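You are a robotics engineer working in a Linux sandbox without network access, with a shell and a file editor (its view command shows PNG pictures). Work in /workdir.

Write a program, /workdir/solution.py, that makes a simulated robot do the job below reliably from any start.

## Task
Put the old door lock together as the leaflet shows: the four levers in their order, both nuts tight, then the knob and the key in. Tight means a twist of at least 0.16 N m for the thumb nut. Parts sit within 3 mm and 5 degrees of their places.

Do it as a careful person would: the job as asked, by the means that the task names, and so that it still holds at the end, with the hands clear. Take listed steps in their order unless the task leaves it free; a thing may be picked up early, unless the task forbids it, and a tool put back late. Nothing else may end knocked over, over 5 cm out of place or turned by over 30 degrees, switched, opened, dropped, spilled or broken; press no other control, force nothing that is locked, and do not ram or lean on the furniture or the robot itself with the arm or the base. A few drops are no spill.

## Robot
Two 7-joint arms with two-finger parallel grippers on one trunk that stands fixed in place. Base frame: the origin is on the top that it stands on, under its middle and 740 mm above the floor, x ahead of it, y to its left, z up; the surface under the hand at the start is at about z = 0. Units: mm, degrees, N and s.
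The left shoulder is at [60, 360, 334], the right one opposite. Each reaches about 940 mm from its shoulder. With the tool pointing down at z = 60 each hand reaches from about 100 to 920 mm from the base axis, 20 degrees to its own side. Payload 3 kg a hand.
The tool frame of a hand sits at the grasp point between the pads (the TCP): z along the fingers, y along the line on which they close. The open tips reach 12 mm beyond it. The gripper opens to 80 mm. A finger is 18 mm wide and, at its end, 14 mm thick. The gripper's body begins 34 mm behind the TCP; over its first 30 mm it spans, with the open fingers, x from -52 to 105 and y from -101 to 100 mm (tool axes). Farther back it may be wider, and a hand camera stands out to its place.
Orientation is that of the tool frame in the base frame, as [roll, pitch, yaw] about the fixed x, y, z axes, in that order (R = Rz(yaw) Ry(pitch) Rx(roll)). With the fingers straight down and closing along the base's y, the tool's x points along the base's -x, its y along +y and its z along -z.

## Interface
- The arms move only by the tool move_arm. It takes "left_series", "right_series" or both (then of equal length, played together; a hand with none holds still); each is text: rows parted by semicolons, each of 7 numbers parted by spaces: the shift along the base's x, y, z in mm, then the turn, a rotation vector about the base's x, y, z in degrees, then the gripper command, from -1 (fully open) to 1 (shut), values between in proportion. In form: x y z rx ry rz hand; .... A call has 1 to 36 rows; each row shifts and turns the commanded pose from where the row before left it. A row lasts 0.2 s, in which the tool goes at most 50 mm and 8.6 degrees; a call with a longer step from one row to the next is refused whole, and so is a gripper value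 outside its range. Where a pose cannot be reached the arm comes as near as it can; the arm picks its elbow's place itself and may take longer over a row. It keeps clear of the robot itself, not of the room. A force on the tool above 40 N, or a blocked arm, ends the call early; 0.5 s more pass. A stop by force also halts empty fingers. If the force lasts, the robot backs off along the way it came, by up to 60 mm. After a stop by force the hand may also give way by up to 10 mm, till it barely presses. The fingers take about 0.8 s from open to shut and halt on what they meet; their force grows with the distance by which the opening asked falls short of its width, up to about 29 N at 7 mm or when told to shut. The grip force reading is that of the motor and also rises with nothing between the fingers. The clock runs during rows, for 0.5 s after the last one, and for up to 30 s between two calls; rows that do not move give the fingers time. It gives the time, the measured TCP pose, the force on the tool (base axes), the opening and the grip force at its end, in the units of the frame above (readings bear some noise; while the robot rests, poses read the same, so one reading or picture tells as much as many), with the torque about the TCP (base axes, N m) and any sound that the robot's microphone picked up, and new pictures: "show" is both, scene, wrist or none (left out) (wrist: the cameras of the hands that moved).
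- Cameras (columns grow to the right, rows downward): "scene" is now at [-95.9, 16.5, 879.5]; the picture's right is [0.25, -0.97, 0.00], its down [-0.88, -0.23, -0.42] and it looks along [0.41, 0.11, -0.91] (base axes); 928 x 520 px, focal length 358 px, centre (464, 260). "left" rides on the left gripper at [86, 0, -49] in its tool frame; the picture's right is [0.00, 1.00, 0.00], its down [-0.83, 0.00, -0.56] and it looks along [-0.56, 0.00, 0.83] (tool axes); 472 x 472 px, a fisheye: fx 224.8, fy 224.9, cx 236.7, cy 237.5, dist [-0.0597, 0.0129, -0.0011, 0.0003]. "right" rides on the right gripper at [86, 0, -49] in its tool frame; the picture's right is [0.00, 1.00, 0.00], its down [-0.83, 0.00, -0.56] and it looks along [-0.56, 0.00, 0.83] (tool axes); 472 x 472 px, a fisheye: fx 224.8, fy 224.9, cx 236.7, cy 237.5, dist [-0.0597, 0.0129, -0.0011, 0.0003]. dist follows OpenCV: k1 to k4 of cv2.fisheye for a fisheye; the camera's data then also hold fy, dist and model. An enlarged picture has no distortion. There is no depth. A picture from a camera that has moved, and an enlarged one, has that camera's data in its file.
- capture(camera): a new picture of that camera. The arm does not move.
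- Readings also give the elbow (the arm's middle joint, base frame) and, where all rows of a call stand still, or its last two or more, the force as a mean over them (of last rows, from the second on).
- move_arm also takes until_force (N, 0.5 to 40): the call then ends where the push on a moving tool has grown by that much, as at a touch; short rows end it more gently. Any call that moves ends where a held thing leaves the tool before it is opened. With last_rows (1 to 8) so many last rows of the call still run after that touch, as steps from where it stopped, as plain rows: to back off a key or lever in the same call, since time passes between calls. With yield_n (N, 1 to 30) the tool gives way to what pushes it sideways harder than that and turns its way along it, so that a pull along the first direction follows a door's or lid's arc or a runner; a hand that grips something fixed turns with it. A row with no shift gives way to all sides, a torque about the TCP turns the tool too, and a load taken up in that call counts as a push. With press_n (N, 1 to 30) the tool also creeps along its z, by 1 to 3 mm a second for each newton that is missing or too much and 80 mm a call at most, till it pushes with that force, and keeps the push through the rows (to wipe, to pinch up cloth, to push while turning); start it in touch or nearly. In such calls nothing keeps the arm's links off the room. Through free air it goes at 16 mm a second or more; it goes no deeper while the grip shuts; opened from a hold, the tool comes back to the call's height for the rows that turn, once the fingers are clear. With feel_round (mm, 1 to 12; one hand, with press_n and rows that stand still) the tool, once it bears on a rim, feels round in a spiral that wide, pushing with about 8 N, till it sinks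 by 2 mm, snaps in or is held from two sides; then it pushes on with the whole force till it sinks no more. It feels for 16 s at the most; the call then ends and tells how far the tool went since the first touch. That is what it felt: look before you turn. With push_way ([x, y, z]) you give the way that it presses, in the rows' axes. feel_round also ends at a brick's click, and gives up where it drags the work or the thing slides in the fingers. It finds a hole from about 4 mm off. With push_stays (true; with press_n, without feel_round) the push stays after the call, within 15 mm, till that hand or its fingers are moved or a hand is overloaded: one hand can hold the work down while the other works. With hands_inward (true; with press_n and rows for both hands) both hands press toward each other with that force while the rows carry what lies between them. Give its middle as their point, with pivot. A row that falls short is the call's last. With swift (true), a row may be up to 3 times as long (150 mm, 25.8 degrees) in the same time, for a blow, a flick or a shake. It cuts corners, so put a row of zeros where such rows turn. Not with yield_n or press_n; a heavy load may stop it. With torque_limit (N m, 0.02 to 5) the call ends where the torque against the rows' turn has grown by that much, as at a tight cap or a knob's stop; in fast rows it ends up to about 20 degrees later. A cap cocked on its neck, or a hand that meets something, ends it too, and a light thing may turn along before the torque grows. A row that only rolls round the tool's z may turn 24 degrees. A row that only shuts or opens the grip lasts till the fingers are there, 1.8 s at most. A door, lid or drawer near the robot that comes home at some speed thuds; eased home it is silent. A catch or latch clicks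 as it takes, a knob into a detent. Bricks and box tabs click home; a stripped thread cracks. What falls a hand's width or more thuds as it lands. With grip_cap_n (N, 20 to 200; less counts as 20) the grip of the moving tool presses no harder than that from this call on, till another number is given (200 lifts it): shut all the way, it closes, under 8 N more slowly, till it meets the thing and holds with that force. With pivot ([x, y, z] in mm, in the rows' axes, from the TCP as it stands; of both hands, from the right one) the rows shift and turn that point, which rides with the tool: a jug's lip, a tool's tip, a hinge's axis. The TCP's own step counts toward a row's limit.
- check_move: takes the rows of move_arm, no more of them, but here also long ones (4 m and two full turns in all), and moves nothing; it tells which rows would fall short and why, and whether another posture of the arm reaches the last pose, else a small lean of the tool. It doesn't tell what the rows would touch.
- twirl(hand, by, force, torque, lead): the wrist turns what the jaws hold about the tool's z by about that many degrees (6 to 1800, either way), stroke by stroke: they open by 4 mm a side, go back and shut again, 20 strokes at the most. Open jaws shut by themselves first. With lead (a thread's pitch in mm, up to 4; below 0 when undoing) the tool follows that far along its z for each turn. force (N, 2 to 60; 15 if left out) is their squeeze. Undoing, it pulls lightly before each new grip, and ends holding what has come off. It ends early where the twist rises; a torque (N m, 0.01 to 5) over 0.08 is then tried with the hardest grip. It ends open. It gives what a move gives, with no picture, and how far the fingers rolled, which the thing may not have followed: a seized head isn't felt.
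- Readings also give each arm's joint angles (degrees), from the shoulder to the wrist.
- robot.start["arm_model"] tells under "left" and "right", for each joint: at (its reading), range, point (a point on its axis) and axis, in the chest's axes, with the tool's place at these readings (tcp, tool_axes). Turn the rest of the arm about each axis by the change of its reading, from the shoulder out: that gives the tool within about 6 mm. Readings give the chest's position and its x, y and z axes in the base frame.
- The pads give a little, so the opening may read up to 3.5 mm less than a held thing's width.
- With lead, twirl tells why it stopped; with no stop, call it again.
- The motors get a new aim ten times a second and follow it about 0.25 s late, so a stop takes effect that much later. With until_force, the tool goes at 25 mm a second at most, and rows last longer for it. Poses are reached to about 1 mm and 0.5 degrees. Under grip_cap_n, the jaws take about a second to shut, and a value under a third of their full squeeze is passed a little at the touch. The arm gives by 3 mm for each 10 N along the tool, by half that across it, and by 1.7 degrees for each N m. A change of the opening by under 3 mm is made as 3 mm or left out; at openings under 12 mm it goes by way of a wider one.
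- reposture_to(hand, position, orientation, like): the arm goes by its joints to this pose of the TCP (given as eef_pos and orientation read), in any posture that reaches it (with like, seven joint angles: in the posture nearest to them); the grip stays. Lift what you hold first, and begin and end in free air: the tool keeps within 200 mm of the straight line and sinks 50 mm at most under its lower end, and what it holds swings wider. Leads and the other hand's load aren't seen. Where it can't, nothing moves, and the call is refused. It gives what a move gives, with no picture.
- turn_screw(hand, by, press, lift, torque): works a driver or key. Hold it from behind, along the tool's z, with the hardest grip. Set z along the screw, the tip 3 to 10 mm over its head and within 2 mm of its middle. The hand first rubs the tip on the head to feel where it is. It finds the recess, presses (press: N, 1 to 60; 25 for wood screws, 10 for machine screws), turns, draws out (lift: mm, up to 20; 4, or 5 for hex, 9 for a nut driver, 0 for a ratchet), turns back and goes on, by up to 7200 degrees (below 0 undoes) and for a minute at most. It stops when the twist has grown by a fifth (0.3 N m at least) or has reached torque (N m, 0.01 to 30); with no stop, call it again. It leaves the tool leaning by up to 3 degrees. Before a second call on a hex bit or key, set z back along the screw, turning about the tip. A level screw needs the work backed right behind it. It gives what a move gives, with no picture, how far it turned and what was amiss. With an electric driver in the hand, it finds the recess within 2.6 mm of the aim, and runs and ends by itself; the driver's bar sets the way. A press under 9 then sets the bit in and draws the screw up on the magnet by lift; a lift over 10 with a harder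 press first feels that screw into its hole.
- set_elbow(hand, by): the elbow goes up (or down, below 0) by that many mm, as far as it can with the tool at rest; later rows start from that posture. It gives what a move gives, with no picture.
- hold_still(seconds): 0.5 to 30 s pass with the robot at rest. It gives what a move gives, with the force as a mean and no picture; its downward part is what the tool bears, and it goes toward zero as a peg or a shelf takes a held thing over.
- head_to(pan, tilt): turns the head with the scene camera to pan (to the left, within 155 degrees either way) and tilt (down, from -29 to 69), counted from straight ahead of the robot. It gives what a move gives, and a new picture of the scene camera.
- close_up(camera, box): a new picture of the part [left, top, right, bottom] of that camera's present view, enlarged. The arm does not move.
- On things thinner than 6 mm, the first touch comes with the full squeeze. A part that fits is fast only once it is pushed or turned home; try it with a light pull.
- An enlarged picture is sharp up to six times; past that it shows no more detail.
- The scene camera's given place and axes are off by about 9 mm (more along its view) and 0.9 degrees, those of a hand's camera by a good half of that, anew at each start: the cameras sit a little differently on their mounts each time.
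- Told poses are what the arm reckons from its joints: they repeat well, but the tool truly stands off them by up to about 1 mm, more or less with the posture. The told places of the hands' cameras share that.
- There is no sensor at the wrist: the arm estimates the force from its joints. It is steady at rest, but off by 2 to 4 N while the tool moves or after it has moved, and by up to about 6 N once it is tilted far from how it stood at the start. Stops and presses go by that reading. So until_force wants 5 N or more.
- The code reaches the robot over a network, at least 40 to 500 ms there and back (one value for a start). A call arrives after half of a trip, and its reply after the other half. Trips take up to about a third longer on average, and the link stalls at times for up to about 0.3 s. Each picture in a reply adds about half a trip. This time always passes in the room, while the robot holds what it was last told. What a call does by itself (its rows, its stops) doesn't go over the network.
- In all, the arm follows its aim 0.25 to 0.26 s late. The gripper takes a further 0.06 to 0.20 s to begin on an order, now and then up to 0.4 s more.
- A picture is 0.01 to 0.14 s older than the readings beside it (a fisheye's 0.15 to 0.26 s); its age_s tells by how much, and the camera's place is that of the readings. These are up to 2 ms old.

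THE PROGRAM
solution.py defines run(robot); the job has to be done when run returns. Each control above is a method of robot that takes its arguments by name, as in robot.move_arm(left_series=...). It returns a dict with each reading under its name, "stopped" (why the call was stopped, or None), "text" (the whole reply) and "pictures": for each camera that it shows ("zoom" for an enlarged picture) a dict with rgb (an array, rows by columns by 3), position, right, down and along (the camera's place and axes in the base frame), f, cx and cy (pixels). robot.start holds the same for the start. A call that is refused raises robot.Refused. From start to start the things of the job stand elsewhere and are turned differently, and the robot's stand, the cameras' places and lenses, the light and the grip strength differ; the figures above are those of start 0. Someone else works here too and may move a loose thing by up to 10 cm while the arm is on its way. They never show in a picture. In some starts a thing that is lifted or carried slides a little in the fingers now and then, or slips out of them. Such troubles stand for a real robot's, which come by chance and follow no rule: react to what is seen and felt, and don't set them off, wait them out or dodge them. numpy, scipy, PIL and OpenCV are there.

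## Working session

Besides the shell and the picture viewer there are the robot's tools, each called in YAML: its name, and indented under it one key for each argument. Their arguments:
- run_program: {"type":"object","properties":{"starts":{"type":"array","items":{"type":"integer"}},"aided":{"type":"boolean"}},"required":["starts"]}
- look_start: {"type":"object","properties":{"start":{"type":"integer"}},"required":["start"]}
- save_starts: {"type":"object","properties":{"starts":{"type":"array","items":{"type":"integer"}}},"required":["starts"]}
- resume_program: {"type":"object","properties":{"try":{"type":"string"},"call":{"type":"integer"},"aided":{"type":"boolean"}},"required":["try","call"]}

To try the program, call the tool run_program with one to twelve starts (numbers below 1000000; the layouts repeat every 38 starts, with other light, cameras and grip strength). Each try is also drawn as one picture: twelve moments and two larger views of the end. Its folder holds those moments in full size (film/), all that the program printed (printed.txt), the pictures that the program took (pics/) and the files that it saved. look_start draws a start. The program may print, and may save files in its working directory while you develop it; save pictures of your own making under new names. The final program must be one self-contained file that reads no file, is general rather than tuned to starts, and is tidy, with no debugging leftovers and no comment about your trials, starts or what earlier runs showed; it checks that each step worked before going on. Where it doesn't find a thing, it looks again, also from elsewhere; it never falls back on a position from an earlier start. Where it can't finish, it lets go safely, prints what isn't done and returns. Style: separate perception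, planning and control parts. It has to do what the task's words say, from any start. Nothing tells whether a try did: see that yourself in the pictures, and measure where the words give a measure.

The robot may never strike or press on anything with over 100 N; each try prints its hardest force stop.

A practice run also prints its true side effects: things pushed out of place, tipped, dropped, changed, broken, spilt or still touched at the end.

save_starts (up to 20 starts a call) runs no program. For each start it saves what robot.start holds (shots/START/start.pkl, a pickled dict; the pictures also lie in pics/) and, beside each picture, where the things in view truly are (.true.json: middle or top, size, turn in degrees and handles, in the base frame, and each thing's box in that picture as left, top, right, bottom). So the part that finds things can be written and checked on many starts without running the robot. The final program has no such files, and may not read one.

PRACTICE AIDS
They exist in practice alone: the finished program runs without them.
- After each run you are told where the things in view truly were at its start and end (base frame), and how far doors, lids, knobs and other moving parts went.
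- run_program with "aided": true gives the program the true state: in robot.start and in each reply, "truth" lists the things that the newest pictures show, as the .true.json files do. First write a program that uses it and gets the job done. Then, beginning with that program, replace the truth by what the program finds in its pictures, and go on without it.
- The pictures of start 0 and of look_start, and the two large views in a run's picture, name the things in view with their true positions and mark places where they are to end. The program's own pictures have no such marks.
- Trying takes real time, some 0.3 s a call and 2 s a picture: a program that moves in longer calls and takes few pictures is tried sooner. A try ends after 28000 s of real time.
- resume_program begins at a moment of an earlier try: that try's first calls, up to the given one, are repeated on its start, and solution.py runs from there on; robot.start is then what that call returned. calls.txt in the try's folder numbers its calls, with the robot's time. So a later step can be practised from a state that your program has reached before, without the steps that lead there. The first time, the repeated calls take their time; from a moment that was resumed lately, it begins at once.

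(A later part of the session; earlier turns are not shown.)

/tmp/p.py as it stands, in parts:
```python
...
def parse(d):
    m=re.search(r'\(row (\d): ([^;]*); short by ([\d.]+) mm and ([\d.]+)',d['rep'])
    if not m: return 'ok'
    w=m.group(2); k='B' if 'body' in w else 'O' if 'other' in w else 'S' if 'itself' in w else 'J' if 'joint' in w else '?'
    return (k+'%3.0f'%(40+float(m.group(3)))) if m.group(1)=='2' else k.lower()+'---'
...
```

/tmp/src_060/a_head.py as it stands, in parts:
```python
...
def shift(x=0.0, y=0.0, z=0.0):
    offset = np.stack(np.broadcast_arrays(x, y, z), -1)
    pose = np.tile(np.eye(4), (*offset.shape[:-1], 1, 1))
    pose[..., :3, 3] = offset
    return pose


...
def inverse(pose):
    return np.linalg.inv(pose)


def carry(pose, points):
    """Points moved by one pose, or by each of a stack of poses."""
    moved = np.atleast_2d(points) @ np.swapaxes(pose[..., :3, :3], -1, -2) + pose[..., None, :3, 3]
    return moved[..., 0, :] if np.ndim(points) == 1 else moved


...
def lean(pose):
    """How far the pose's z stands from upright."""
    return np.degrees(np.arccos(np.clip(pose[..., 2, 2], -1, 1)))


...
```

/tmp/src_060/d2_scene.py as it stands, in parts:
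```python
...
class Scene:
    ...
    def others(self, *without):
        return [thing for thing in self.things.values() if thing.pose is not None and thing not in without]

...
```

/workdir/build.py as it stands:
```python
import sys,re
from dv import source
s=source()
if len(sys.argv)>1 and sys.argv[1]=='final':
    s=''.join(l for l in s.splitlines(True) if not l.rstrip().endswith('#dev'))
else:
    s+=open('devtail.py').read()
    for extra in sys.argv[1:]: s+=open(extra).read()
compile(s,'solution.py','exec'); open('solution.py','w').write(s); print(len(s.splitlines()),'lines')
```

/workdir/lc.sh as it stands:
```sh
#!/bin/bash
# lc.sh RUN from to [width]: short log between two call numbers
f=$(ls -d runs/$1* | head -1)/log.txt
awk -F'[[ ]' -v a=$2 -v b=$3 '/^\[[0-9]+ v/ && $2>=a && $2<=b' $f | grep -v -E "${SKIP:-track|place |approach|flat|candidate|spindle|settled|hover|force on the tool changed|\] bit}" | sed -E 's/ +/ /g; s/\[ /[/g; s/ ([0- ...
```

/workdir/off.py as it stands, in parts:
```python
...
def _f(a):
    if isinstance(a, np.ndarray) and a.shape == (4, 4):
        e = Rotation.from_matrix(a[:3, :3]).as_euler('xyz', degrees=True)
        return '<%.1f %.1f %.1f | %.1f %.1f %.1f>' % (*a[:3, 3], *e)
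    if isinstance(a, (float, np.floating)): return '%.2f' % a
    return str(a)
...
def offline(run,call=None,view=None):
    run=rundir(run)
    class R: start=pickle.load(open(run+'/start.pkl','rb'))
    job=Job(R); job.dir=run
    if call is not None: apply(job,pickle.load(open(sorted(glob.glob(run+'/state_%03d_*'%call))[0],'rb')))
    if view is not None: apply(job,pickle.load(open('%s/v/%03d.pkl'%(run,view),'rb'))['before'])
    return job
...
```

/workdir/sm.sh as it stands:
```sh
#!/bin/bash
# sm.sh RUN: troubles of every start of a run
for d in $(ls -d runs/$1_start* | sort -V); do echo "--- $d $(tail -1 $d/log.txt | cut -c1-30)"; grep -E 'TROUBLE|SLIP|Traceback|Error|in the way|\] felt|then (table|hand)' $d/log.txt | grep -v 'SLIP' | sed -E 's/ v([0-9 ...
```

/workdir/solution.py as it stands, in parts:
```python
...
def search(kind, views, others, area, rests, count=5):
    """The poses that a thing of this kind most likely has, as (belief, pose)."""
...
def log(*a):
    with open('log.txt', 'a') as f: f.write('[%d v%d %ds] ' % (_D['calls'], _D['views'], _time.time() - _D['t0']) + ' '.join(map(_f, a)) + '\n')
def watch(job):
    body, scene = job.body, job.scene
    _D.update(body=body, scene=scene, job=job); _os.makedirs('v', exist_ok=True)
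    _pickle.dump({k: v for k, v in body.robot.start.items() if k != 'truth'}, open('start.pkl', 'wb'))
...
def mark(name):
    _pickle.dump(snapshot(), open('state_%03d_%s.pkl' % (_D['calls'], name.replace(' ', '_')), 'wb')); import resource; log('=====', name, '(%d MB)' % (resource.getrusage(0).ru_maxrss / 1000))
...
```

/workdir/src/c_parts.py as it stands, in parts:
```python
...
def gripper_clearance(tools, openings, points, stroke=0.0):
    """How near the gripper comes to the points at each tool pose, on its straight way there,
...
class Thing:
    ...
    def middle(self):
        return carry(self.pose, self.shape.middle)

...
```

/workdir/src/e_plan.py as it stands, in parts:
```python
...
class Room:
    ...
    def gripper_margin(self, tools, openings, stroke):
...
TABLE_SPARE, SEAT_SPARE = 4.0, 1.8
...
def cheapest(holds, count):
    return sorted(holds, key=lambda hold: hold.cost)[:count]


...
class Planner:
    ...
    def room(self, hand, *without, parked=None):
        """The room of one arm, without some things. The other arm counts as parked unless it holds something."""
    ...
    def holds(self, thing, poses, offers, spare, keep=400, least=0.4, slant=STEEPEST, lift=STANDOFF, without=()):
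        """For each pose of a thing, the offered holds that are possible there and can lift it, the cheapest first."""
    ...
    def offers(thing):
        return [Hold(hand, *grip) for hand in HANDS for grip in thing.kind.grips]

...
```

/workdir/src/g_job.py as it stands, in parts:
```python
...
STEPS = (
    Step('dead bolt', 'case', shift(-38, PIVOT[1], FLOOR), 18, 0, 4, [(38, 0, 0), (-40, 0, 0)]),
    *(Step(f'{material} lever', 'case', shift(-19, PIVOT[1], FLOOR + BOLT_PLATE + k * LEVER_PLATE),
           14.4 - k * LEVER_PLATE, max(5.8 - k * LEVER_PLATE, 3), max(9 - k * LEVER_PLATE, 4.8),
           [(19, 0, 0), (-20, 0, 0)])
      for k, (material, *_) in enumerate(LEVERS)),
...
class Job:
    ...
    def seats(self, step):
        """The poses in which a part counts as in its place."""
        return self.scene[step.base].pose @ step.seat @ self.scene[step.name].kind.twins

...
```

run_program:
  starts: [44,59,62,65,68,71]
  aided: true

```text
start 44: the program ran to its end; ended at 1359 s after 608 calls; force stops 0; side effects: none; picture: runs/061_start44/film.png
truly, at the start (base frame, mm): dead bolt middle [327.0, 338.0, 22.0], turned -171.0 degrees; brass lock lever middle [248.0, 436.0, 16.0], turned 18.0 degrees; steel lock lever middle [279.0, 341.0, 16.0], turned 18.0 degrees; copper lock lever middle [233.0, 484.0, 16.0], turned 18.0 degrees; black lock lever middle [264.0, 389.0, 16.0], turned 18.0 degrees; latch bolt middle [165.0, 520.0, 12.0], turned 113.0 degrees; brass follower middle [188.0, 78.0, 11.0], turned -139.0 degrees; lock cover middle [162.0, -172.0, 9.0], turned 118.0 degrees; white door knob middle [406.0, -73.0, 33.0], turned -135.0 degrees; iron door key middle [404.0, -254.0, 43.0], turned -114.0 degrees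; thumb nut middle [284.0, -388.0, 8.0], turned -96.0 degrees; thumb nut middle [233.0, -48.0, 8.0], turned -148.0 degrees; leaflet middle [580.0, 137.0, 133.0], turned -92.0 degrees; lock parts board middle [273.0, 366.0, 8.0], turned -72.0 degrees; lock case middle [350.0, 50.0, 30.0], turned -90.0 degrees; knob block middle [424.0, -210.0, 13.0], turned -114.0 degrees
truly, at the end (base frame, mm): dead bolt middle [328.0, 90.0, 24.0], turned -91.0 degrees; brass lock lever middle [328.0, 70.0, 20.0], turned -91.0 degrees; steel lock lever middle [328.0, 70.0, 23.0], turned -91.0 degrees; copper lock lever middle [328.0, 70.0, 25.0], turned -91.0 degrees; black lock lever middle [328.0, 70.0, 28.0], turned -91.0 degrees; latch bolt middle [374.0, 67.0, 22.0], turned -90.0 degrees; lock cover middle [350.0, 50.0, 43.0], turned -90.0 degrees; white door knob middle [350.0, 10.0, 53.0], turned 91.0 degrees; iron door key middle [355.0, 79.0, 54.0], turned -90.0 degrees; thumb nut middle [355.0, 109.0, 45.0], turned 111.0 degrees; thumb nut middle [316.0, -5.0, 45.0], turned 112.0 degrees

start 59: the program ran to its end; ended at 1733 s after 701 calls; force stops 0; side effects: none; picture: runs/061_start59/film.png
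truly, at the start (base frame, mm): dead bolt middle [201.0, 3.0, 10.0], turned -78.0 degrees; brass lock lever middle [386.0, 260.0, 16.0], turned 7.0 degrees; steel lock lever middle [398.0, 161.0, 16.0], turned 7.0 degrees; copper lock lever middle [381.0, 309.0, 16.0], turned 8.0 degrees; black lock lever middle [392.0, 211.0, 16.0], turned 6.0 degrees; latch bolt middle [376.0, 266.0, 24.0], turned -66.0 degrees; brass follower middle [332.0, 390.0, 11.0], turned -100.0 degrees; lock cover middle [160.0, -103.0, 9.0], turned -107.0 degrees; white door knob middle [361.0, -216.0, 33.0], turned 9.0 degrees; iron door key middle [440.0, -402.0, 43.0], turned -73.0 degrees; thumb nut middle [210.0, -232.0, 8.0], turned 94.0 degrees; thumb nut middle [331.0, -348.0, 8.0], turned -130.0 degrees; leaflet middle [617.0, -23.0, 133.0], turned -85.0 degrees; lock parts board middle [397.0, 186.0, 8.0], turned -83.0 degrees; lock case middle [350.0, -100.0, 30.0], turned -90.0 degrees; knob block middle [426.0, -355.0, 13.0], turned -73.0 degrees
truly, at the end (base frame, mm): dead bolt middle [328.0, -62.0, 24.0], turned -89.0 degrees; brass lock lever middle [328.0, -81.0, 20.0], turned -90.0 degrees; steel lock lever middle [327.0, -81.0, 23.0], turned -89.0 degrees; copper lock lever middle [327.0, -81.0, 25.0], turned -89.0 degrees; black lock lever middle [327.0, -80.0, 28.0], turned -90.0 degrees; latch bolt middle [374.0, -84.0, 22.0], turned -91.0 degrees; brass follower middle [350.0, -140.0, 27.0], turned -90.0 degrees; lock cover middle [350.0, -100.0, 43.0], turned -90.0 degrees; white door knob middle [349.0, -141.0, 53.0], turned -90.0 degrees; iron door key middle [355.0, -72.0, 54.0], turned -89.0 degrees; thumb nut middle [316.0, -156.0, 45.0], turned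 47.0 degrees; thumb nut middle [355.0, -42.0, 45.0], turned -33.0 degrees

start 62: the program ran to its end; ended at 1716 s after 802 calls; force stops 0; side effects: none; picture: runs/061_start62/film.png
truly, at the start (base frame, mm): dead bolt middle [287.0, 399.0, 26.0], turned 129.0 degrees; brass lock lever middle [269.0, 360.0, 16.0], turned -6.0 degrees; steel lock lever middle [258.0, 260.0, 16.0], turned -6.0 degrees; copper lock lever middle [274.0, 409.0, 16.0], turned -6.0 degrees; black lock lever middle [264.0, 310.0, 16.0], turned -6.0 degrees; latch bolt middle [523.0, 265.0, 6.0], turned 178.0 degrees; brass follower middle [440.0, 140.0, 11.0], turned -106.0 degrees; lock cover middle [279.0, -224.0, 9.0], turned 88.0 degrees; white door knob middle [84.0, -148.0, 33.0], turned 5.0 degrees; iron door key middle [464.0, -281.0, 43.0], turned -85.0 degrees; thumb nut middle [146.0, -223.0, 8.0], turned 83.0 degrees; thumb nut middle [471.0, -60.0, 8.0], turned 29.0 degrees; leaflet middle [634.0, -30.0, 133.0], turned -84.0 degrees; knob block middle [459.0, -233.0, 13.0], turned -85.0 degrees; lock case middle [350.0, 0.0, 30.0], turned -90.0 degrees; lock parts board middle [263.0, 285.0, 8.0], turned -96.0 degrees
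truly, at the end (base frame, mm): dead bolt middle [328.0, 38.0, 24.0], turned -90.0 degrees; brass lock lever middle [328.0, 19.0, 20.0], turned -90.0 degrees; steel lock lever middle [328.0, 19.0, 23.0], turned -90.0 degrees; copper lock lever middle [328.0, 19.0, 25.0], turned -90.0 degrees; black lock lever middle [329.0, 19.0, 28.0], turned -91.0 degrees; latch bolt middle [374.0, 15.0, 22.0], turned -90.0 degrees; brass follower middle [349.0, -41.0, 27.0], turned -91.0 degrees; lock cover middle [350.0, -1.0, 43.0], turned -91.0 degrees; white door knob middle [349.0, -41.0, 53.0], turned -1.0 degrees; iron door key middle [355.0, 27.0, 54.0], turned -90.0 degrees; thumb nut middle [355.0, 58.0, 45.0], turned -3.0 degrees; thumb nut middle [315.0, -56.0, 45.0], turned -116.0 degrees

start 65: the program ran to its end; ended at 1429 s after 608 calls; force stops 0; side effects: none; picture: runs/061_start65/film.png
truly, at the start (base frame, mm): dead bolt middle [332.0, 173.0, 26.0], turned 73.0 degrees; brass lock lever middle [396.0, 380.0, 16.0], turned -23.0 degrees; steel lock lever middle [357.0, 287.0, 16.0], turned -23.0 degrees; copper lock lever middle [415.0, 426.0, 16.0], turned -23.0 degrees; black lock lever middle [376.0, 333.0, 16.0], turned -23.0 degrees; latch bolt middle [294.0, 399.0, 11.0], turned 162.0 degrees; brass follower middle [197.0, 14.0, 11.0], turned 120.0 degrees; lock cover middle [179.0, -194.0, 9.0], turned -138.0 degrees; white door knob middle [205.0, -339.0, 33.0], turned -142.0 degrees; iron door key middle [481.0, -317.0, 43.0], turned -101.0 degrees; thumb nut middle [392.0, -263.0, 8.0], turned 171.0 degrees; thumb nut middle [412.0, -175.0, 8.0], turned 73.0 degrees; leaflet middle [634.0, 63.0, 133.0], turned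 -96.0 degrees; lock parts board middle [368.0, 310.0, 8.0], turned -113.0 degrees; knob block middle [490.0, -270.0, 13.0], turned -101.0 degrees; lock case middle [350.0, 0.0, 30.0], turned -90.0 degrees
truly, at the end (base frame, mm): dead bolt middle [328.0, 39.0, 24.0], turned -90.0 degrees; brass lock lever middle [327.0, 19.0, 20.0], turned -90.0 degrees; steel lock lever middle [327.0, 19.0, 23.0], turned -89.0 degrees; copper lock lever middle [328.0, 19.0, 25.0], turned -90.0 degrees; black lock lever middle [328.0, 19.0, 28.0], turned -90.0 degrees; latch bolt middle [373.0, 17.0, 22.0], turned -90.0 degrees; lock cover middle [350.0, 1.0, 43.0], turned -90.0 degrees; white door knob middle [350.0, -38.0, 53.0], turned 180.0 degrees; iron door key middle [355.0, 28.0, 54.0], turned -90.0 degrees; thumb nut middle [316.0, -56.0, 45.0], turned -40.0 degrees; thumb nut middle [355.0, 58.0, 45.0], turned -56.0 degrees

start 68: the program ran to its end; ended at 1404 s after 586 calls; force stops 0; side effects: none; picture: runs/061_start68/film.png
truly, at the start (base frame, mm): dead bolt middle [254.0, 458.0, 8.0], turned 93.0 degrees; brass lock lever middle [331.0, 400.0, 16.0], turned 2.0 degrees; steel lock lever middle [334.0, 300.0, 16.0], turned 2.0 degrees; copper lock lever middle [330.0, 450.0, 16.0], turned 2.0 degrees; black lock lever middle [333.0, 350.0, 18.0], turned 2.0 degrees; latch bolt middle [376.0, 353.0, 19.0], turned 63.0 degrees; brass follower middle [215.0, 179.0, 11.0], turned -10.0 degrees; lock cover middle [161.0, 35.0, 9.0], turned 97.0 degrees; white door knob middle [295.0, -416.0, 33.0], turned -132.0 degrees; iron door key middle [300.0, -321.0, 43.0], turned -106.0 degrees; thumb nut middle [374.0, -153.0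, 8.0], turned 38.0 degrees; thumb nut middle [458.0, -231.0, 8.0], turned 155.0 degrees; leaflet middle [644.0, -62.0, 133.0], turned -85.0 degrees; lock parts board middle [336.0, 325.0, 8.0], turned -88.0 degrees; lock case middle [350.0, 0.0, 30.0], turned -90.0 degrees
truly, at the end (base frame, mm): dead bolt middle [328.0, 38.0, 24.0], turned -90.0 degrees; brass lock lever middle [328.0, 19.0, 20.0], turned -90.0 degrees; steel lock lever middle [328.0, 19.0, 23.0], turned -90.0 degrees; copper lock lever middle [328.0, 19.0, 25.0], turned -91.0 degrees; black lock lever middle [328.0, 19.0, 28.0], turned -89.0 degrees; latch bolt middle [374.0, 16.0, 22.0], turned -90.0 degrees; brass follower middle [351.0, -40.0, 27.0], turned -89.0 degrees; lock cover middle [350.0, 0.0, 43.0], turned -89.0 degrees; white door knob middle [351.0, -40.0, 53.0], turned -179.0 degrees; iron door key middle [355.0, 28.0, 54.0], turned -89.0 degrees; thumb nut middle [355.0, 58.0, 45.0], turned 76.0 degrees; thumb nut middle [317.0, -56.0, 45.0], turned -163.0 degrees

start 71: the program ran to its end; ended at 1434 s after 618 calls; force stops 0; side effects: none; picture: runs/061_start71/film.png
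truly, at the start (base frame, mm): dead bolt middle [481.0, 256.0, 8.0], turned 72.0 degrees; brass lock lever middle [333.0, 282.0, 16.0], turned 0.0 degrees; steel lock lever middle [332.0, 181.0, 16.0], turned 0.0 degrees; copper lock lever middle [333.0, 332.0, 16.0], turned 0.0 degrees; black lock lever middle [335.0, 233.0, 16.0], turned -3.0 degrees; latch bolt middle [364.0, 211.0, 14.0], turned 160.0 degrees; brass follower middle [96.0, 53.0, 11.0], turned -4.0 degrees; lock cover middle [151.0, -497.0, 9.0], turned 11.0 degrees; white door knob middle [355.0, -437.0, 33.0], turned -3.0 degrees; iron door key middle [308.0, -417.0, 43.0], turned -86.0 degrees; thumb nut middle [180.0, -104.0, 8.0], turned -102.0 degrees; thumb nut middle [362.0, -255.0, 8.0], turned 68.0 degrees; leaflet middle [550.0, -195.0, 133.0], turned -90.0 degrees; lock parts board middle [335.0, 207.0, 8.0], turned -90.0 degrees; lock case middle [350.0, -100.0, 30.0], turned -90.0 degrees; knob block middle [305.0, -369.0, 13.0], turned -86.0 degrees
truly, at the end (base frame, mm): dead bolt middle [328.0, -61.0, 24.0], turned -90.0 degrees; brass lock lever middle [328.0, -81.0, 20.0], turned -90.0 degrees; steel lock lever middle [328.0, -81.0, 23.0], turned -90.0 degrees; copper lock lever middle [329.0, -81.0, 25.0], turned -91.0 degrees; black lock lever middle [328.0, -81.0, 28.0], turned -91.0 degrees; latch bolt middle [374.0, -83.0, 22.0], turned -90.0 degrees; lock cover middle [350.0, -101.0, 43.0], turned -90.0 degrees; white door knob middle [349.0, -140.0, 53.0], turned -1.0 degrees; iron door key middle [355.0, -73.0, 54.0], turned -91.0 degrees; thumb nut middle [355.0, -42.0, 45.0], turned -23.0 degrees; thumb nut middle [316.0, -156.0, 45.0], turned -62.0 degrees
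```

```bash
cd /workdir; ./sm.sh 061 80 1500; python3 fin.py 061 | cut -c1-170; for d in runs/061*; do echo $d $(tail -1 $d/log.txt); done
```

```text
--- runs/061_start44 [607 v194 2096s] ===== end (48
[339 v115] then table;[429 v148] then table;

--- runs/061_start59 [701 v277 2683s] ===== end (48
[253 v124] then table;[406 v190] ! the follower is no longer where it was ;[608 v252] felt [-0.68 0.83 5.08 -0.39 0.06 -0. ] [-1.1, -0.3, 0.2];

--- runs/061_start62 [796 v260 2655s] ===== end (48
[262 v99] ! the steel lever slipped out of the fingers ;[518 v190] then table;[519 v190] ! the first nut slipped out of the fingers ;[560 v201] felt [-1.28 0.7 4.1 -0.2 0.11 0. ] [-1.0, 0.5, 2.0];[591 v206] ! the second nut slipped out of the fingers ;

--- runs/061_start65 [607 v198 2260s] ===== end (46
[232 v86] then table;[494 v166] then table;

--- runs/061_start68 [585 v195 2196s] ===== end (51
[184 v74] in the way latch;[200 v77] then table;

--- runs/061_start71 [618 v203 2362s] ===== end (48
[233 v92] in the way latch;[246 v95] then table;[342 v122] then hand;[360 v128] then table;[607 v200] felt [ 0.59 0.46 -0.75 -0.05 0.03 -0.29] [-0.9, -2.3, 3.7];

061_start44 dea 1/-1/0 bra 0/-1/0 ste 0/-1/0 cop 0/-1/0 bla 0/-1/0 lat 0/0/0 fol 1/0/0 cov 1/0/0 kno 1/1/0 key 0/0/0 [45.0, 45.0]
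061_start59 dea 0/1/0 bra 0/0/0 ste 1/1/0 cop 1/1/0 bla 1/0/0 lat 0/-1/0 fol 0/0/0 cov 0/0/0 kno 1/0/0 key 0/1/0 [45.0, 45.0]
061_start62 dea 0/0/0 bra 0/0/0 ste 0/0/0 cop 0/0/0 bla 1/-1/0 lat 1/0/0 fol 1/-1/0 cov 1/-1/0 kno 1/-1/0 key 1/0/0 [45.0, 45.0]
061_start65 dea 1/0/0 bra 1/0/0 ste 1/1/0 cop 0/0/0 bla 0/0/0 lat 1/0/0 fol 1/0/0 cov 1/0/0 kno 2/0/0 key 0/0/0 [45.0, 45.0]
061_start68 dea 1/-1/0 bra 1/-1/0 ste 1/-1/0 cop 1/-2/0 bla 1/0/0 lat 1/-1/0 fol 0/0/0 cov 0/0/0 kno 0/0/0 key 0/0/0 [45.0, 45.0]
061_start71 dea 1/0/0 bra 0/0/0 ste 0/0/0 cop 1/-1/0 bla 0/-1/0 lat 1/0/0 fol 1/-2/0 cov 1/0/0 kno 1/-1/0 key 1/-1/0 [45.0, 45.0]
runs/061_start44 [607 v194 2096s] ===== end (487 MB)
runs/061_start59 [701 v277 2683s] ===== end (489 MB)
runs/061_start62 [796 v260 2655s] ===== end (481 MB)
runs/061_start65 [607 v198 2260s] ===== end (464 MB)
runs/061_start68 [585 v195 2196s] ===== end (515 MB)
runs/061_start71 [618 v203 2362s] ===== end (487 MB)
```

```bash
cd /workdir && python3 build.py final && awk 'length>120{print FILENAME":"FNR": "length}' solution.py; python3 - <<'EOF'
import ast,re,collections
s=open('solution.py').read(); t=ast.parse(s)
names=collections.Counter(re.findall(r'[A-Za-z_]\w*',s))
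for n in ast.walk(t):
    if isinstance(n,(ast.FunctionDef,ast.ClassDef)) and names[n.name]<2: print('unused',n.name)
for n in t.body:
    if isinstance(n,ast.Assign):
        for x in ast.walk(n.targets[0]):
            if isinstance(x,ast.Name) and names[x.id]<2: print('unused',x.id)
print([w for w in ('log(','mark(','watch(','truth','open(','#dev') if re.search(r'(?<![\w.])'+re.escape(w),s)])
EOF
cp solution.py /tmp/final_061.py; rm -rf /tmp/src_061; cp -r src /tmp/src_061; python3 build.py
```

```text
2711 lines
unused __getitem__
[]
2814 lines
```

run_program:
  starts: [77,80,83,86,89,92]
  aided: true

```text
start 77: the program ran to its end; ended at 795 s after 437 calls; force stops 0; side effects: none; picture: runs/062_start77/film.png
truly, at the start (base frame, mm): dead bolt middle [220.0, 598.0, 13.0], turned 168.0 degrees; brass lock lever middle [316.0, 577.0, 16.0], turned -19.0 degrees; steel lock lever middle [284.0, 482.0, 16.0], turned -19.0 degrees; copper lock lever middle [332.0, 624.0, 16.0], turned -19.0 degrees; black lock lever middle [300.0, 530.0, 16.0], turned -19.0 degrees; latch bolt middle [236.0, 242.0, 6.0], turned 106.0 degrees; brass follower middle [440.0, 354.0, 11.0], turned -103.0 degrees; lock cover middle [176.0, 32.0, 9.0], turned 111.0 degrees; white door knob middle [299.0, -232.0, 33.0], turned 147.0 degrees; iron door key middle [393.0, -120.0, 43.0], turned -108.0 degrees; thumb nut middle [315.0, -84.0, 8.0], turned -14.0 degrees; thumb nut middle [370.0, 53.0, 8.0], turned -77.0 degrees; leaflet middle [639.0, 77.0, 133.0], turned -94.0 degrees; lock parts board middle [294.0, 505.0, 8.0], turned -109.0 degrees; lock case middle [350.0, 200.0, 30.0], turned -90.0 degrees; knob block middle [408.0, -74.0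, 13.0], turned -108.0 degrees
truly, at the end (base frame, mm): dead bolt middle [327.0, 238.0, 24.0], turned -90.0 degrees; brass lock lever middle [327.0, 218.0, 20.0], turned -90.0 degrees; steel lock lever middle [327.0, 219.0, 23.0], turned -90.0 degrees; copper lock lever middle [332.0, 624.0, 16.0], turned -19.0 degrees; black lock lever middle [300.0, 530.0, 16.0], turned -19.0 degrees; latch bolt middle [236.0, 242.0, 6.0], turned 106.0 degrees; brass follower middle [440.0, 354.0, 11.0], turned -103.0 degrees; lock cover middle [176.0, 32.0, 9.0], turned 111.0 degrees; white door knob middle [299.0, -232.0, 33.0], turned 147.0 degrees; iron door key middle [393.0, -120.0, 43.0], turned -108.0 degrees; thumb nut middle [315.0, -84.0, 8.0], turned -14.0 degrees; thumb nut middle [370.0, 53.0, 8.0], turned -77.0 degrees
Stopped, because the copper lever does not come to its place (there is no room for a hand at the place of the copper lever). Not done: copper lever, black lever, follower, latch, cover, first nut, second nut, knob, key.

start 80: the program ran to its end; ended at 1334 s after 593 calls; force stops 0; side effects: none; picture: runs/062_start80/film.png
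truly, at the start (base frame, mm): dead bolt middle [189.0, -23.0, 20.0], turned -19.0 degrees; brass lock lever middle [240.0, 195.0, 16.0], turned -2.0 degrees; steel lock lever middle [236.0, 95.0, 16.0], turned -2.0 degrees; copper lock lever middle [242.0, 245.0, 16.0], turned -2.0 degrees; black lock lever middle [238.0, 145.0, 16.0], turned -2.0 degrees; latch bolt middle [339.0, 101.0, 11.0], turned -18.0 degrees; brass follower middle [373.0, 6.0, 11.0], turned -54.0 degrees; lock cover middle [262.0, -422.0, 9.0], turned -37.0 degrees; white door knob middle [630.0, -335.0, 33.0], turned -178.0 degrees; iron door key middle [415.0, -501.0, 43.0], turned -94.0 degrees; thumb nut middle [320.0, -587.0, 8.0], turned 80.0 degrees; thumb nut middle [116.0, -257.0, 8.0], turned -90.0 degrees; leaflet middle [616.0, -70.0, 133.0], turned -94.0 degrees; knob block middle [418.0, -453.0, 13.0], turned -94.0 degrees; lock case middle [350.0, -150.0, 30.0], turned -90.0 degrees; lock parts board middle [239.0, 120.0, 8.0], turned -92.0 degrees
truly, at the end (base frame, mm): dead bolt middle [328.0, -112.0, 24.0], turned -90.0 degrees; brass lock lever middle [328.0, -130.0, 20.0], turned -90.0 degrees; latch bolt middle [374.0, -133.0, 22.0], turned -90.0 degrees; brass follower middle [349.0, -189.0, 27.0], turned 89.0 degrees; lock cover middle [350.0, -149.0, 43.0], turned -90.0 degrees; white door knob middle [349.0, -189.0, 53.0], turned -91.0 degrees; iron door key middle [355.0, -123.0, 54.0], turned -91.0 degrees; thumb nut middle [355.0, -92.0, 45.0], turned 113.0 degrees; thumb nut middle [316.0, -205.0, 45.0], turned 53.0 degrees

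start 83: the program ran to its end; ended at 1431 s after 587 calls; force stops 0; side effects: none; picture: runs/062_start83/film.png
truly, at the start (base frame, mm): dead bolt middle [175.0, -158.0, 8.0], turned 177.0 degrees; brass lock lever middle [243.0, 280.0, 16.0], turned 9.0 degrees; steel lock lever middle [258.0, 181.0, 16.0], turned 9.0 degrees; copper lock lever middle [235.0, 330.0, 16.0], turned 9.0 degrees; black lock lever middle [250.0, 231.0, 16.0], turned 9.0 degrees; latch bolt middle [290.0, 83.0, 21.0], turned -129.0 degrees; brass follower middle [409.0, 71.0, 11.0], turned -180.0 degrees; lock cover middle [264.0, -330.0, 9.0], turned 146.0 degrees; white door knob middle [335.0, -503.0, 33.0], turned 36.0 degrees; iron door key middle [451.0, -389.0, 43.0], turned -71.0 degrees; thumb nut middle [422.0, -470.0, 8.0], turned -61.0 degrees; leaflet middle [613.0, -106.0, 133.0], turned -92.0 degrees; knob block middle [436.0, -343.0, 13.0], turned -71.0 degrees; lock case middle [350.0, -100.0, 30.0], turned -90.0 degrees; lock parts board middle [256.0, 206.0, 8.0], turned -81.0 degrees
truly, at the end (base frame, mm): dead bolt middle [328.0, -61.0, 24.0], turned -90.0 degrees; brass lock lever middle [329.0, -81.0, 20.0], turned -91.0 degrees; latch bolt middle [374.0, -83.0, 22.0], turned -90.0 degrees; brass follower middle [350.0, -140.0, 27.0], turned 91.0 degrees; lock cover middle [350.0, -99.0, 43.0], turned -90.0 degrees; white door knob middle [350.0, -140.0, 53.0], turned 91.0 degrees; iron door key middle [355.0, -72.0, 54.0], turned -90.0 degrees; thumb nut middle [356.0, -41.0, 45.0], turned 5.0 degrees; thumb nut middle [316.0, -155.0, 45.0], turned 112.0 degrees

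start 86: the program ran to its end; ended at 1749 s after 713 calls; force stops 0; side effects: none; picture: runs/062_start86/film.png
truly, at the start (base frame, mm): dead bolt middle [216.0, -194.0, 8.0], turned -142.0 degrees; brass lock lever middle [257.0, 256.0, 16.0], turned -16.0 degrees; steel lock lever middle [230.0, 160.0, 16.0], turned -16.0 degrees; copper lock lever middle [271.0, 304.0, 16.0], turned -16.0 degrees; black lock lever middle [243.0, 208.0, 16.0], turned -16.0 degrees; latch bolt middle [225.0, 390.0, 6.0], turned 133.0 degrees; brass follower middle [368.0, 60.0, 11.0], turned -173.0 degrees; lock cover middle [280.0, -332.0, 9.0], turned -24.0 degrees; white door knob middle [410.0, -533.0, 33.0], turned 89.0 degrees; iron door key middle [422.0, -410.0, 43.0], turned -101.0 degrees; thumb nut middle [339.0, -220.0, 8.0], turned 136.0 degrees; thumb nut middle [236.0, -532.0, 8.0], turned 69.0 degrees; leaflet middle [616.0, -193.0, 133.0], turned -84.0 degrees; knob block middle [431.0, -363.0, 13.0], turned -101.0 degrees; lock case middle [350.0, -100.0, 30.0], turned -90.0 degrees
truly, at the end (base frame, mm): dead bolt middle [327.0, -62.0, 24.0], turned -89.0 degrees; lock cover middle [350.0, -100.0, 43.0], turned -90.0 degrees; white door knob middle [351.0, -139.0, 53.0], turned 1.0 degrees; iron door key middle [355.0, -72.0, 54.0], turned -90.0 degrees; thumb nut middle [355.0, -41.0, 45.0], turned -174.0 degrees; thumb nut middle [316.0, -156.0, 45.0], turned 115.0 degrees

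start 89: the program ran to its end; ended at 1543 s after 647 calls; force stops 0; side effects: none; picture: runs/062_start89/film.png
truly, at the start (base frame, mm): dead bolt middle [297.0, 355.0, 14.0], turned -48.0 degrees; brass lock lever middle [283.0, 256.0, 16.0], turned 1.0 degrees; steel lock lever middle [285.0, 156.0, 16.0], turned 1.0 degrees; copper lock lever middle [282.0, 306.0, 16.0], turned 1.0 degrees; black lock lever middle [285.0, 207.0, 16.0], turned 1.0 degrees; latch bolt middle [293.0, 190.0, 24.0], turned -84.0 degrees; brass follower middle [472.0, -24.0, 11.0], turned -60.0 degrees; lock cover middle [241.0, -360.0, 9.0], turned -48.0 degrees; white door knob middle [627.0, -386.0, 33.0], turned -125.0 degrees; iron door key middle [438.0, -338.0, 43.0], turned -104.0 degrees; thumb nut middle [230.0, -139.0, 8.0], turned -74.0 degrees; leaflet middle [641.0, -111.0, 133.0], turned -89.0 degrees; knob block middle [449.0, -291.0, 13.0], turned -104.0 degrees; lock case middle [350.0, -100.0, 30.0], turned -90.0 degrees
truly, at the end (base frame, mm): dead bolt middle [328.0, -62.0, 24.0], turned -90.0 degrees; brass lock lever middle [328.0, -80.0, 20.0], turned -91.0 degrees; steel lock lever middle [327.0, -80.0, 23.0], turned -91.0 degrees; copper lock lever middle [328.0, -80.0, 25.0], turned -91.0 degrees; black lock lever middle [328.0, -80.0, 28.0], turned -91.0 degrees; latch bolt middle [373.0, -83.0, 22.0], turned -90.0 degrees; brass follower middle [349.0, -139.0, 27.0], turned -90.0 degrees; lock cover middle [349.0, -100.0, 43.0], turned -90.0 degrees; white door knob middle [349.0, -139.0, 53.0], turned 1.0 degrees; iron door key middle [355.0, -72.0, 54.0], turned -90.0 degrees; thumb nut middle [355.0, -41.0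, 45.0], turned -46.0 degrees; thumb nut middle [315.0, -155.0, 45.0], turned 165.0 degrees

start 92: the program ran to its end; ended at 1393 s after 600 calls; force stops 0; side effects: none; picture: runs/062_start92/film.png
truly, at the start (base frame, mm): dead bolt middle [225.0, 87.0, 8.0], turned 40.0 degrees; brass lock lever middle [376.0, 298.0, 16.0], turned -1.0 degrees; steel lock lever middle [374.0, 198.0, 16.0], turned -1.0 degrees; copper lock lever middle [377.0, 348.0, 16.0], turned -1.0 degrees; black lock lever middle [375.0, 248.0, 16.0], turned -1.0 degrees; latch bolt middle [497.0, 337.0, 11.0], turned -179.0 degrees; brass follower middle [437.0, -219.0, 11.0], turned 80.0 degrees; lock cover middle [241.0, -298.0, 9.0], turned -170.0 degrees; white door knob middle [511.0, -389.0, 33.0], turned -157.0 degrees; iron door key middle [418.0, -383.0, 43.0], turned -75.0 degrees; thumb nut middle [501.0, -507.0, 8.0], turned -89.0 degrees; thumb nut middle [247.0, -446.0, 8.0], turned -85.0 degrees; knob block middle [406.0, -336.0, 13.0], turned -75.0 degrees; leaflet middle [601.0, -104.0, 133.0], turned -94.0 degrees; lock parts board middle [377.0, 223.0, 8.0], turned -91.0 degrees; lock case middle [350.0, -100.0, 30.0], turned -90.0 degrees
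truly, at the end (base frame, mm): dead bolt middle [328.0, -63.0, 24.0], turned -89.0 degrees; brass lock lever middle [328.0, -82.0, 20.0], turned -89.0 degrees; steel lock lever middle [328.0, -82.0, 23.0], turned -90.0 degrees; copper lock lever middle [329.0, -82.0, 25.0], turned -90.0 degrees; black lock lever middle [328.0, -82.0, 28.0], turned -89.0 degrees; latch bolt middle [374.0, -85.0, 22.0], turned -90.0 degrees; brass follower middle [350.0, -141.0, 27.0], turned 89.0 degrees; lock cover middle [349.0, -101.0, 43.0], turned -90.0 degrees; white door knob middle [350.0, -141.0, 53.0], turned -92.0 degrees; iron door key middle [355.0, -73.0, 54.0], turned -90.0 degrees; thumb nut middle [316.0, -157.0, 45.0], turned 161.0 degrees; thumb nut middle [355.0, -42.0, 45.0], turned -99.0 degrees
```

```bash
cd /workdir; ./sm.sh 062 80 1500; python3 fin.py 062 | cut -c1-170
```

```text
--- runs/062_start77 [437 v216 1095s] ===== end (53
[130 v59] then table;[239 v90] ! there is no room for a hand at the place of the copper lever ;[244 v92] ! there is no room for a hand at the place of the copper lever ;[248 v94] ! there is no room for a hand at the place of the copper lever ;[252 v96] ! there is no room for a hand at the place of the copper lever ;[282 v118] ! there is no room for a hand at the place of the copper lever ;[286 v120] ! there is no room for a hand at the place of the copper lever ;[290 v122] ! there is no room for a hand at the place of the copper lever ;[294 v124] ! there is no room for a hand at the place of the copper lever ;[298 v126] ! there is no room for a hand at the place of the copper lever ;[328 v148] ! there is no room for a hand at the place of the copper lever ;[332 v150] ! there is no room for a hand at the place of the copper lever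 ;[336 v152] ! there is no room for a hand at the place of the copper lever ;[340 v154] ! there is no room for a hand at the place of the copper lever ;[344 v156] ! there is no room for a hand at the place of the copper lever ;[374 v178] ! there is no room for a hand at the place of the copper lever ;[378 v180] ! there is no room for a hand at the place of the copper lever ;[382 v182] ! there is no room for a hand at the place of the copper lever ;[386 v184] ! there is no room for a hand at the place of the copper lever ;[390 v186] ! there is no room for a hand at the place of the copper lever ;[420 v208] ! there is no room for a hand at the place of t

--- runs/062_start80 [593 v198 2077s] ===== end (49
[151 v63] felt [ 0.01 0.33 -0.08 -0.76 0.25 -0.56] [-1.5, -0.5, 1.1];[417 v150] then table;

--- runs/062_start83 [584 v195 2169s] ===== end (48
[381 v137] ! the first nut is no longer where it was ;[419 v150] felt [-0.54 -0.93 3.89 0.29 -0.58 0.4 ] [1.8, 2.0, 1.2];[443 v156] then table;

--- runs/062_start86 [709 v217 2311s] ===== end (48
[331 v113] then table;[492 v160] then table;

--- runs/062_start89 [643 v200 2375s] ===== end (49
[157 v63] felt [ 0.91 0.43 -1.66 -0.06 -0.07 0.2 ] [0.0, 1.3, -0.6];[161 v65] in the way latch;[174 v68] then table;[424 v146] felt [ 0.22 0.68 7.22 -1.57 1.08 0.28] [0.3, 0.4, -2.4];[499 v164] then table;

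--- runs/062_start92 [599 v201 2279s] ===== end (56
[170 v72] felt [-0.6 0.63 4.35 -0.46 -0.06 -0.4 ] [-3.4, 1.2, 0.4];[200 v81] felt [ 0.2 -0.01 2.95 0.13 -0.13 -0.33] [-2.2, 0.8, 2.2];[215 v85] ! the copper lever slipped out of the fingers ;[391 v145] then table;[452 v162] then table;

062_start77 dea 0/0/0 bra 1/0/0 ste 0/0/0 cop 405/-19/0! bla 312/-19/0! lat 140/16/0! fol 215/-13/0! cov 244/21/0! kno 396/-33/0! key 350/-18/0! [8.0, 8.0]
062_start80 dea 0/0/0 bra 1/0/0 ste 1/0/0 cop 1/0/0 bla 1/0/0 lat 1/0/0 fol 1/-1/0 cov 1/0/0 kno 1/-1/0 key 1/-1/0 [45.0, 45.0]
062_start83 dea 0/0/0 bra 1/-1/0 ste 0/0/0 cop 1/0/0 bla 1/0/0 lat 0/0/0 fol 1/1/0 cov 0/0/0 kno 1/1/0 key 1/0/0 [45.0, 45.0]
062_start86 dea 1/1/0 bra 0/0/0 ste 1/1/0 cop 1/0/0 bla 1/0/0 lat 2/0/0 fol 1/1/0 cov 1/0/0 kno 1/1/0 key 1/0/0 [45.0, 45.0]
062_start89 dea 1/0/0 bra 1/-1/0 ste 0/-1/0 cop 1/-1/0 bla 1/-1/0 lat 0/0/0 fol 0/0/0 cov 1/0/0 kno 0/1/0 key 1/0/0 [45.0, 45.0]
062_start92 dea 1/1/0 bra 1/1/0 ste 1/0/0 cop 1/0/0 bla 1/1/0 lat 1/0/0 fol 1/-1/0 cov 1/0/0 kno 1/-2/0 key 1/0/0 [45.0, 45.0]
```

```bash
cd /workdir && cat > /tmp/t.py <<'EOF'
from off import *
from off import _f
job=offline('062_start77',view=92)
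for n,t in job.scene.things.items(): print(n, t.pose is not None and _f(t.pose), t.pose is not None and t.middle.round(), t.inspected, t in job.scene.lock)
print(job.scene.table)
EOF
OPENBLAS_NUM_THREADS=1 python3 -c "exec(open('/tmp/t.py').read())"; SKIP='approach|stopped|place|flat' ./lc.sh 062_start77 205 246 165 | head -40
```

```text
robot <0.0 0.0 0.0 | 0.0 0.0 0.0> [ 42.   0. 400.] False False
leaflet <637.4 68.0 0.0 | 0.0 0.0 -94.1> [639.  68. 135.] False False
case <349.1 199.9 11.8 | -0.0 0.2 -89.8> [349. 200.  30.] False True
jig <349.1 199.9 11.8 | -0.0 0.2 -89.8> [349. 200.  10.] False True
cover <175.8 31.2 0.0 | 0.0 0.0 110.8> [176.  31.   9.] True False
knob <297.8 -230.5 1.1 | 1.8 0.8 26.3> [ 299. -231.   33.] True False
dead bolt <326.8 238.8 18.0 | 0.1 -0.4 -89.7> [327. 239.  26.] False True
latch <232.4 241.1 0.0 | 0.0 0.0 106.0> [236. 242.   6.] True False
brass lever <326.7 218.8 19.9 | -0.3 0.6 -89.7> [327. 219.  21.] False True
steel lever <326.9 219.3 22.4 | 0.3 0.8 -89.9> [327. 219.  24.] False True
copper lever <332.2 624.0 15.0 | 0.0 0.0 -18.6> [332. 624.  16.] False False
black lever <300.2 529.5 15.0 | 0.0 0.0 -18.5> [300. 529.  16.] True False
board <292.1 505.8 0.0 | 0.0 0.0 -108.8> [294. 505.   8.] False False
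follower <440.0 354.6 0.0 | 0.0 0.0 77.7> [440. 355.  10.] True False
first nut <315.3 -83.5 0.0 | 0.0 0.0 22.6> [315. -84.   8.] True False
second nut <370.0 53.2 0.0 | 0.0 0.0 -0.6> [370.  53.   7.] True False
key block <407.8 -73.4 -0.2 | 0.0 -0.1 -108.2> [408. -73.  12.] False False
key <393.0 -118.9 5.0 | 0.0 0.0 -107.8> [ 393. -119.   43.] True False
(np.int64(-60), np.float64(770.0), np.int64(-460), np.int64(860))
[206 v81] track case 0.87 [-0.47 0. -0.48 0.04 0.21 -0.07]
[206 v81] track brass lever 0.93 [-0.31 -0.01 1.04 0.35 0.28 0.13]
[206 v81] sits? brass lever [-0.31 -0.01 1.04 0.35 0.28 0.13]
[206 v81] ===== steel lever (532 MB)
[206 v81] sits? steel lever [-43.33 263.04 -6.26 -0.04 -0.36 71.3 ]
[206 v81] plan steel lever seat left <3.5 0 14.1 | 180 -30 180> 8.28 11.92
[210 v82] track steel lever 1.00 [0.15 0.2 0. 0. -0. -0.04]
[212 v83] track steel lever 0.99 [-0.14 -0.15 0. 0. -0. 0.13]
[220 v83] gap 19.00 20
[222 v84] track steel lever 0.89 [0.01 0.02 0.38 0.25 0.74 -0.03]
[222 v84] then seat <3.3 -0 13.8 | 180 -29.2 -180> <327.3 219.2 24.6 | -0.3 0.2 -89.8>
[225 v86] track case 0.85 [0.27 0.01 0.54 -0.01 -0.23 0.05]
[225 v86] track steel lever 0.98 [0. 0.01 0.1 -0.05 0.04 0.01]
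[228 v88] track case 0.72 [0.12 -0.12 -0.2 0.03 -0.08 0.04]
[228 v88] track steel lever 0.96 [-0.01 0.01 0.04 0.07 0.05 -0.01]
[228 v88] aim [-0.39 0.15 -20.39 0.05 0.11 0.24] grip <3.3 -0 13.6 | 179.9 -29.2 -179.9>
[234 v88] settled [0.31 0.45 -14.69 0.05 0.11 0.24]
[234 v88] ===== hover steel lever (532 MB)
[235 v88] press [-0.01 0.35 1.99 -0.05 -0.11 -0.24] [0.7, -1.5, 0.1]
[239 v90] track case 0.87 [-0.71 -0.29 -0.11 -0.04 0.1 -0.06]
[239 v90] track steel lever 0.99 [-0.1 0.48 1.03 0.59 -0.29 -0.05]
[239 v90] sits? steel lever [-0.1 0.48 1.03 0.59 -0.29 -0.05]
[239 v90] ===== copper lever (532 MB)
[239 v90] sits? copper lever [4.78 405.75 -8.9 -0.16 -0.17 71.33]
[244 v92] refine copper lever 0.94 <332.2 624.1 14.9 | 0.9 -0 -18.6> [0.94 0.9
[244 v92] sits? copper lever [5.17 405.21 -8.9 -0.16 -0.17 71.25]
```

```bash
cd /workdir && cat > /tmp/t.py <<'EOF'
from off import *
from off import _f
job=offline('062_start77',view=92); P=job.planner
th=job.scene['copper lever']; step=STEPS[3]; seats=shift(z=step.drop)@job.seats(step)
for keep in (60,150,4000):
    h=P.holds(th,seats,P.offers(th),SEAT_SPARE,keep,slant=50); print(keep,[len(x) for x in h],[(x.hand,_f(x.grip),round(x.cost,1)) for x in cheapest(sum(h,[]),3)])
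offs=[o for o in P.offers(th) if o.hand=='left']
tools=seats[0]@np.array([o.grip for o in offs]); op=np.array([o.width+2*SEAT_SPARE for o in offs]); sl=180-lean(tools)
cost=np.array([o.cost for o in offs])+sl/15; order=[k for k in np.argsort(cost) if sl[k]<=50][:14]
for k in order:
    ms={t.name:float(gripper_clearance(tools[k],op[k],carry(t.pose,t.shape.cloud),SEAT_SPARE+1.5)) for t in job.scene.others(th)}
    w=min(ms,key=ms.get); print(_f(offs[k].grip),round(cost[k],1),w,round(ms[w],2), P.room('left',th).gripper_margin(tools[k][None],op[k][None],SEAT_SPARE+1.5).round(2))
for n in ('dead bolt','brass lever','steel lever'): print(n,_f(inverse(job.scene['case'].pose)@job.scene[n].pose))
EOF
OPENBLAS_NUM_THREADS=1 python3 -c "exec(open('/tmp/t.py').read())"; sed -n 75,112p src/e_plan.py; grep -n "sits? dead\|track dead\|===== dead\|===== brass" runs/062_start77/log.txt | tail -8 | cut -c1-150
```

```text
60 [0, 0] []
150 [0, 0] []
4000 [78, 78] [('right', '<3.0 0.0 12.7 | 180.0 0.0 0.0>', np.float64(7.6)), ('right', '<3.0 0.0 -10.2 | 0.0 0.0 0.0>', np.float64(7.6)), ('right', '<6.5 0.0 12.7 | 180.0 0.0 0.0>', np.float64(7.9))]
<3.0 0.0 9.2 | 180.0 0.0 180.0> 0.0 steel lever -0.87 [-0.87]
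<3.0 0.0 9.2 | 180.0 0.0 0.0> 0.0 steel lever -0.87 [-0.87]
<0.0 0.0 9.2 | 180.0 0.0 180.0> 0.3 steel lever -0.9 [-0.9]
<0.0 0.0 9.2 | 180.0 0.0 0.0> 0.3 steel lever -0.9 [-0.9]
<6.5 0.0 9.2 | 180.0 0.0 180.0> 0.4 steel lever -0.84 [-0.84]
<6.5 0.0 9.2 | 180.0 0.0 0.0> 0.4 steel lever -0.84 [-0.84]
<3.0 0.0 10.3 | 180.0 0.0 180.0> 0.5 steel lever 0.21 [0.21]
<3.0 0.0 10.3 | 180.0 0.0 0.0> 0.5 steel lever 0.21 [0.21]
<-5.0 0.0 9.2 | 180.0 0.0 0.0> 0.8 steel lever -0.96 [-0.96]
<0.0 0.0 10.3 | 180.0 0.0 180.0> 0.8 steel lever 0.18 [0.18]
<0.0 0.0 10.3 | 180.0 0.0 0.0> 0.8 steel lever 0.18 [0.18]
<-5.0 0.0 9.2 | 180.0 0.0 180.0> 0.8 steel lever -0.96 [-0.96]
<6.5 0.0 10.3 | 180.0 0.0 0.0> 0.9 steel lever 0.24 [0.24]
<6.5 0.0 10.3 | 180.0 0.0 180.0> 0.9 steel lever 0.24 [0.24]
dead bolt <-39.0 -22.2 6.0 | 0.1 -0.6 0.1>
brass lever <-19.0 -22.3 8.0 | -0.3 0.4 0.1>
steel lever <-19.5 -22.1 10.5 | 0.3 0.6 -0.0>
        postures[:, 6] = (twist * np.sign(np.sum(axes[:, 6] * tools[:, :3, 2], 1)) - middle + 180) % 360 - 180 + middle
        return postures

    def strain(self, postures):
        """How awkward postures are: near the joints' ends, twisted, or with the wrist straight."""
        leeway = np.minimum(postures - self.low, self.high - postures)
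        return (soft_step(leeway, self.LEEWAY, 0).sum(1) * 1.5 + soft_step(postures[:, 5], 16, 4) * 1.5
                + soft_step(postures[:, 3], 55, 20) * 2 + (np.abs(postures[:, 2]) + np.abs(postures[:, 4])) / 100)


class Room:
    """What one arm has to keep clear of: the table and what surrounds it, some things and the other arm."""

    def __init__(self, table, things, other_arm):
        self.points = np.concatenate([carry(thing.pose, thing.shape.cloud) for thing in things])
        self.tree = cKDTree(self.points)
        self.table, self.other_arm = table, other_arm

    def bounds(self, points):
        """How far points stay off the wall behind the table, and off whatever may stand beside the table."""
        (_, wall, right, left), (x, y, z) = self.table, np.moveaxis(points, -1, 0)
        return np.minimum(wall - x, np.maximum(np.minimum(y - right, left - y) + 250, z - 300))

    def margin(self, points, radii=0.0):
        """How far points, or balls, stay off everything; the least along the last axis."""
        middles, sizes = self.other_arm
        free = np.minimum(self.tree.query(points, distance_upper_bound=np.max(radii) + 40)[0], points[..., 2])
        free = np.minimum(free, self.bounds(points))
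        for middle, size in zip(middles, sizes):
            free = np.minimum(free, norm(points - middle) - size)
        return (free - radii).min(-1)

    def gripper_margin(self, tools, openings, stroke):
        margins = np.zeros(len(tools))
        for some in np.array_split(np.arange(len(tools)), len(tools) // 24 + 1) if len(tools) else ():
            middle = tools[some, :3, 3].mean(0)
            distances = norm(self.points - middle) - norm(tools[some, :3, 3] - middle).max()
            lowest = carry(tools[some], lattice((-52, 107), (-101, 101), (-34,)))[..., 2].min()
71:[150 v64 551s] track dead bolt 0.76 [ 0.29 -0.06  0.    0.    0.   -0.23]
73:[152 v65 553s] track dead bolt 0.77 [-0.16 -0.07  0.    0.   -0.    0.09]
76:[158 v66 560s] track dead bolt 0.75 [ 0.13  0.05  1.15 -0.23  0.17 -0.15]
79:[163 v68 585s] track dead bolt 0.75 [-0.   -0.48  0.47 -0.42 -0.13 -0.08]
81:[166 v70 591s] track dead bolt 0.76 [-0.01 -0.06  0.08 -0.02  0.1   0.04]
87:[173 v72 600s] track dead bolt 0.87 [-0.23  1.07  1.99 -0.6  -0.1   0.12]
88:[173 v72 600s] sits? dead bolt [-0.23  1.07  1.99 -0.6  -0.1   0.12]
89:[173 v72 600s] ===== brass lever (532 MB)
```

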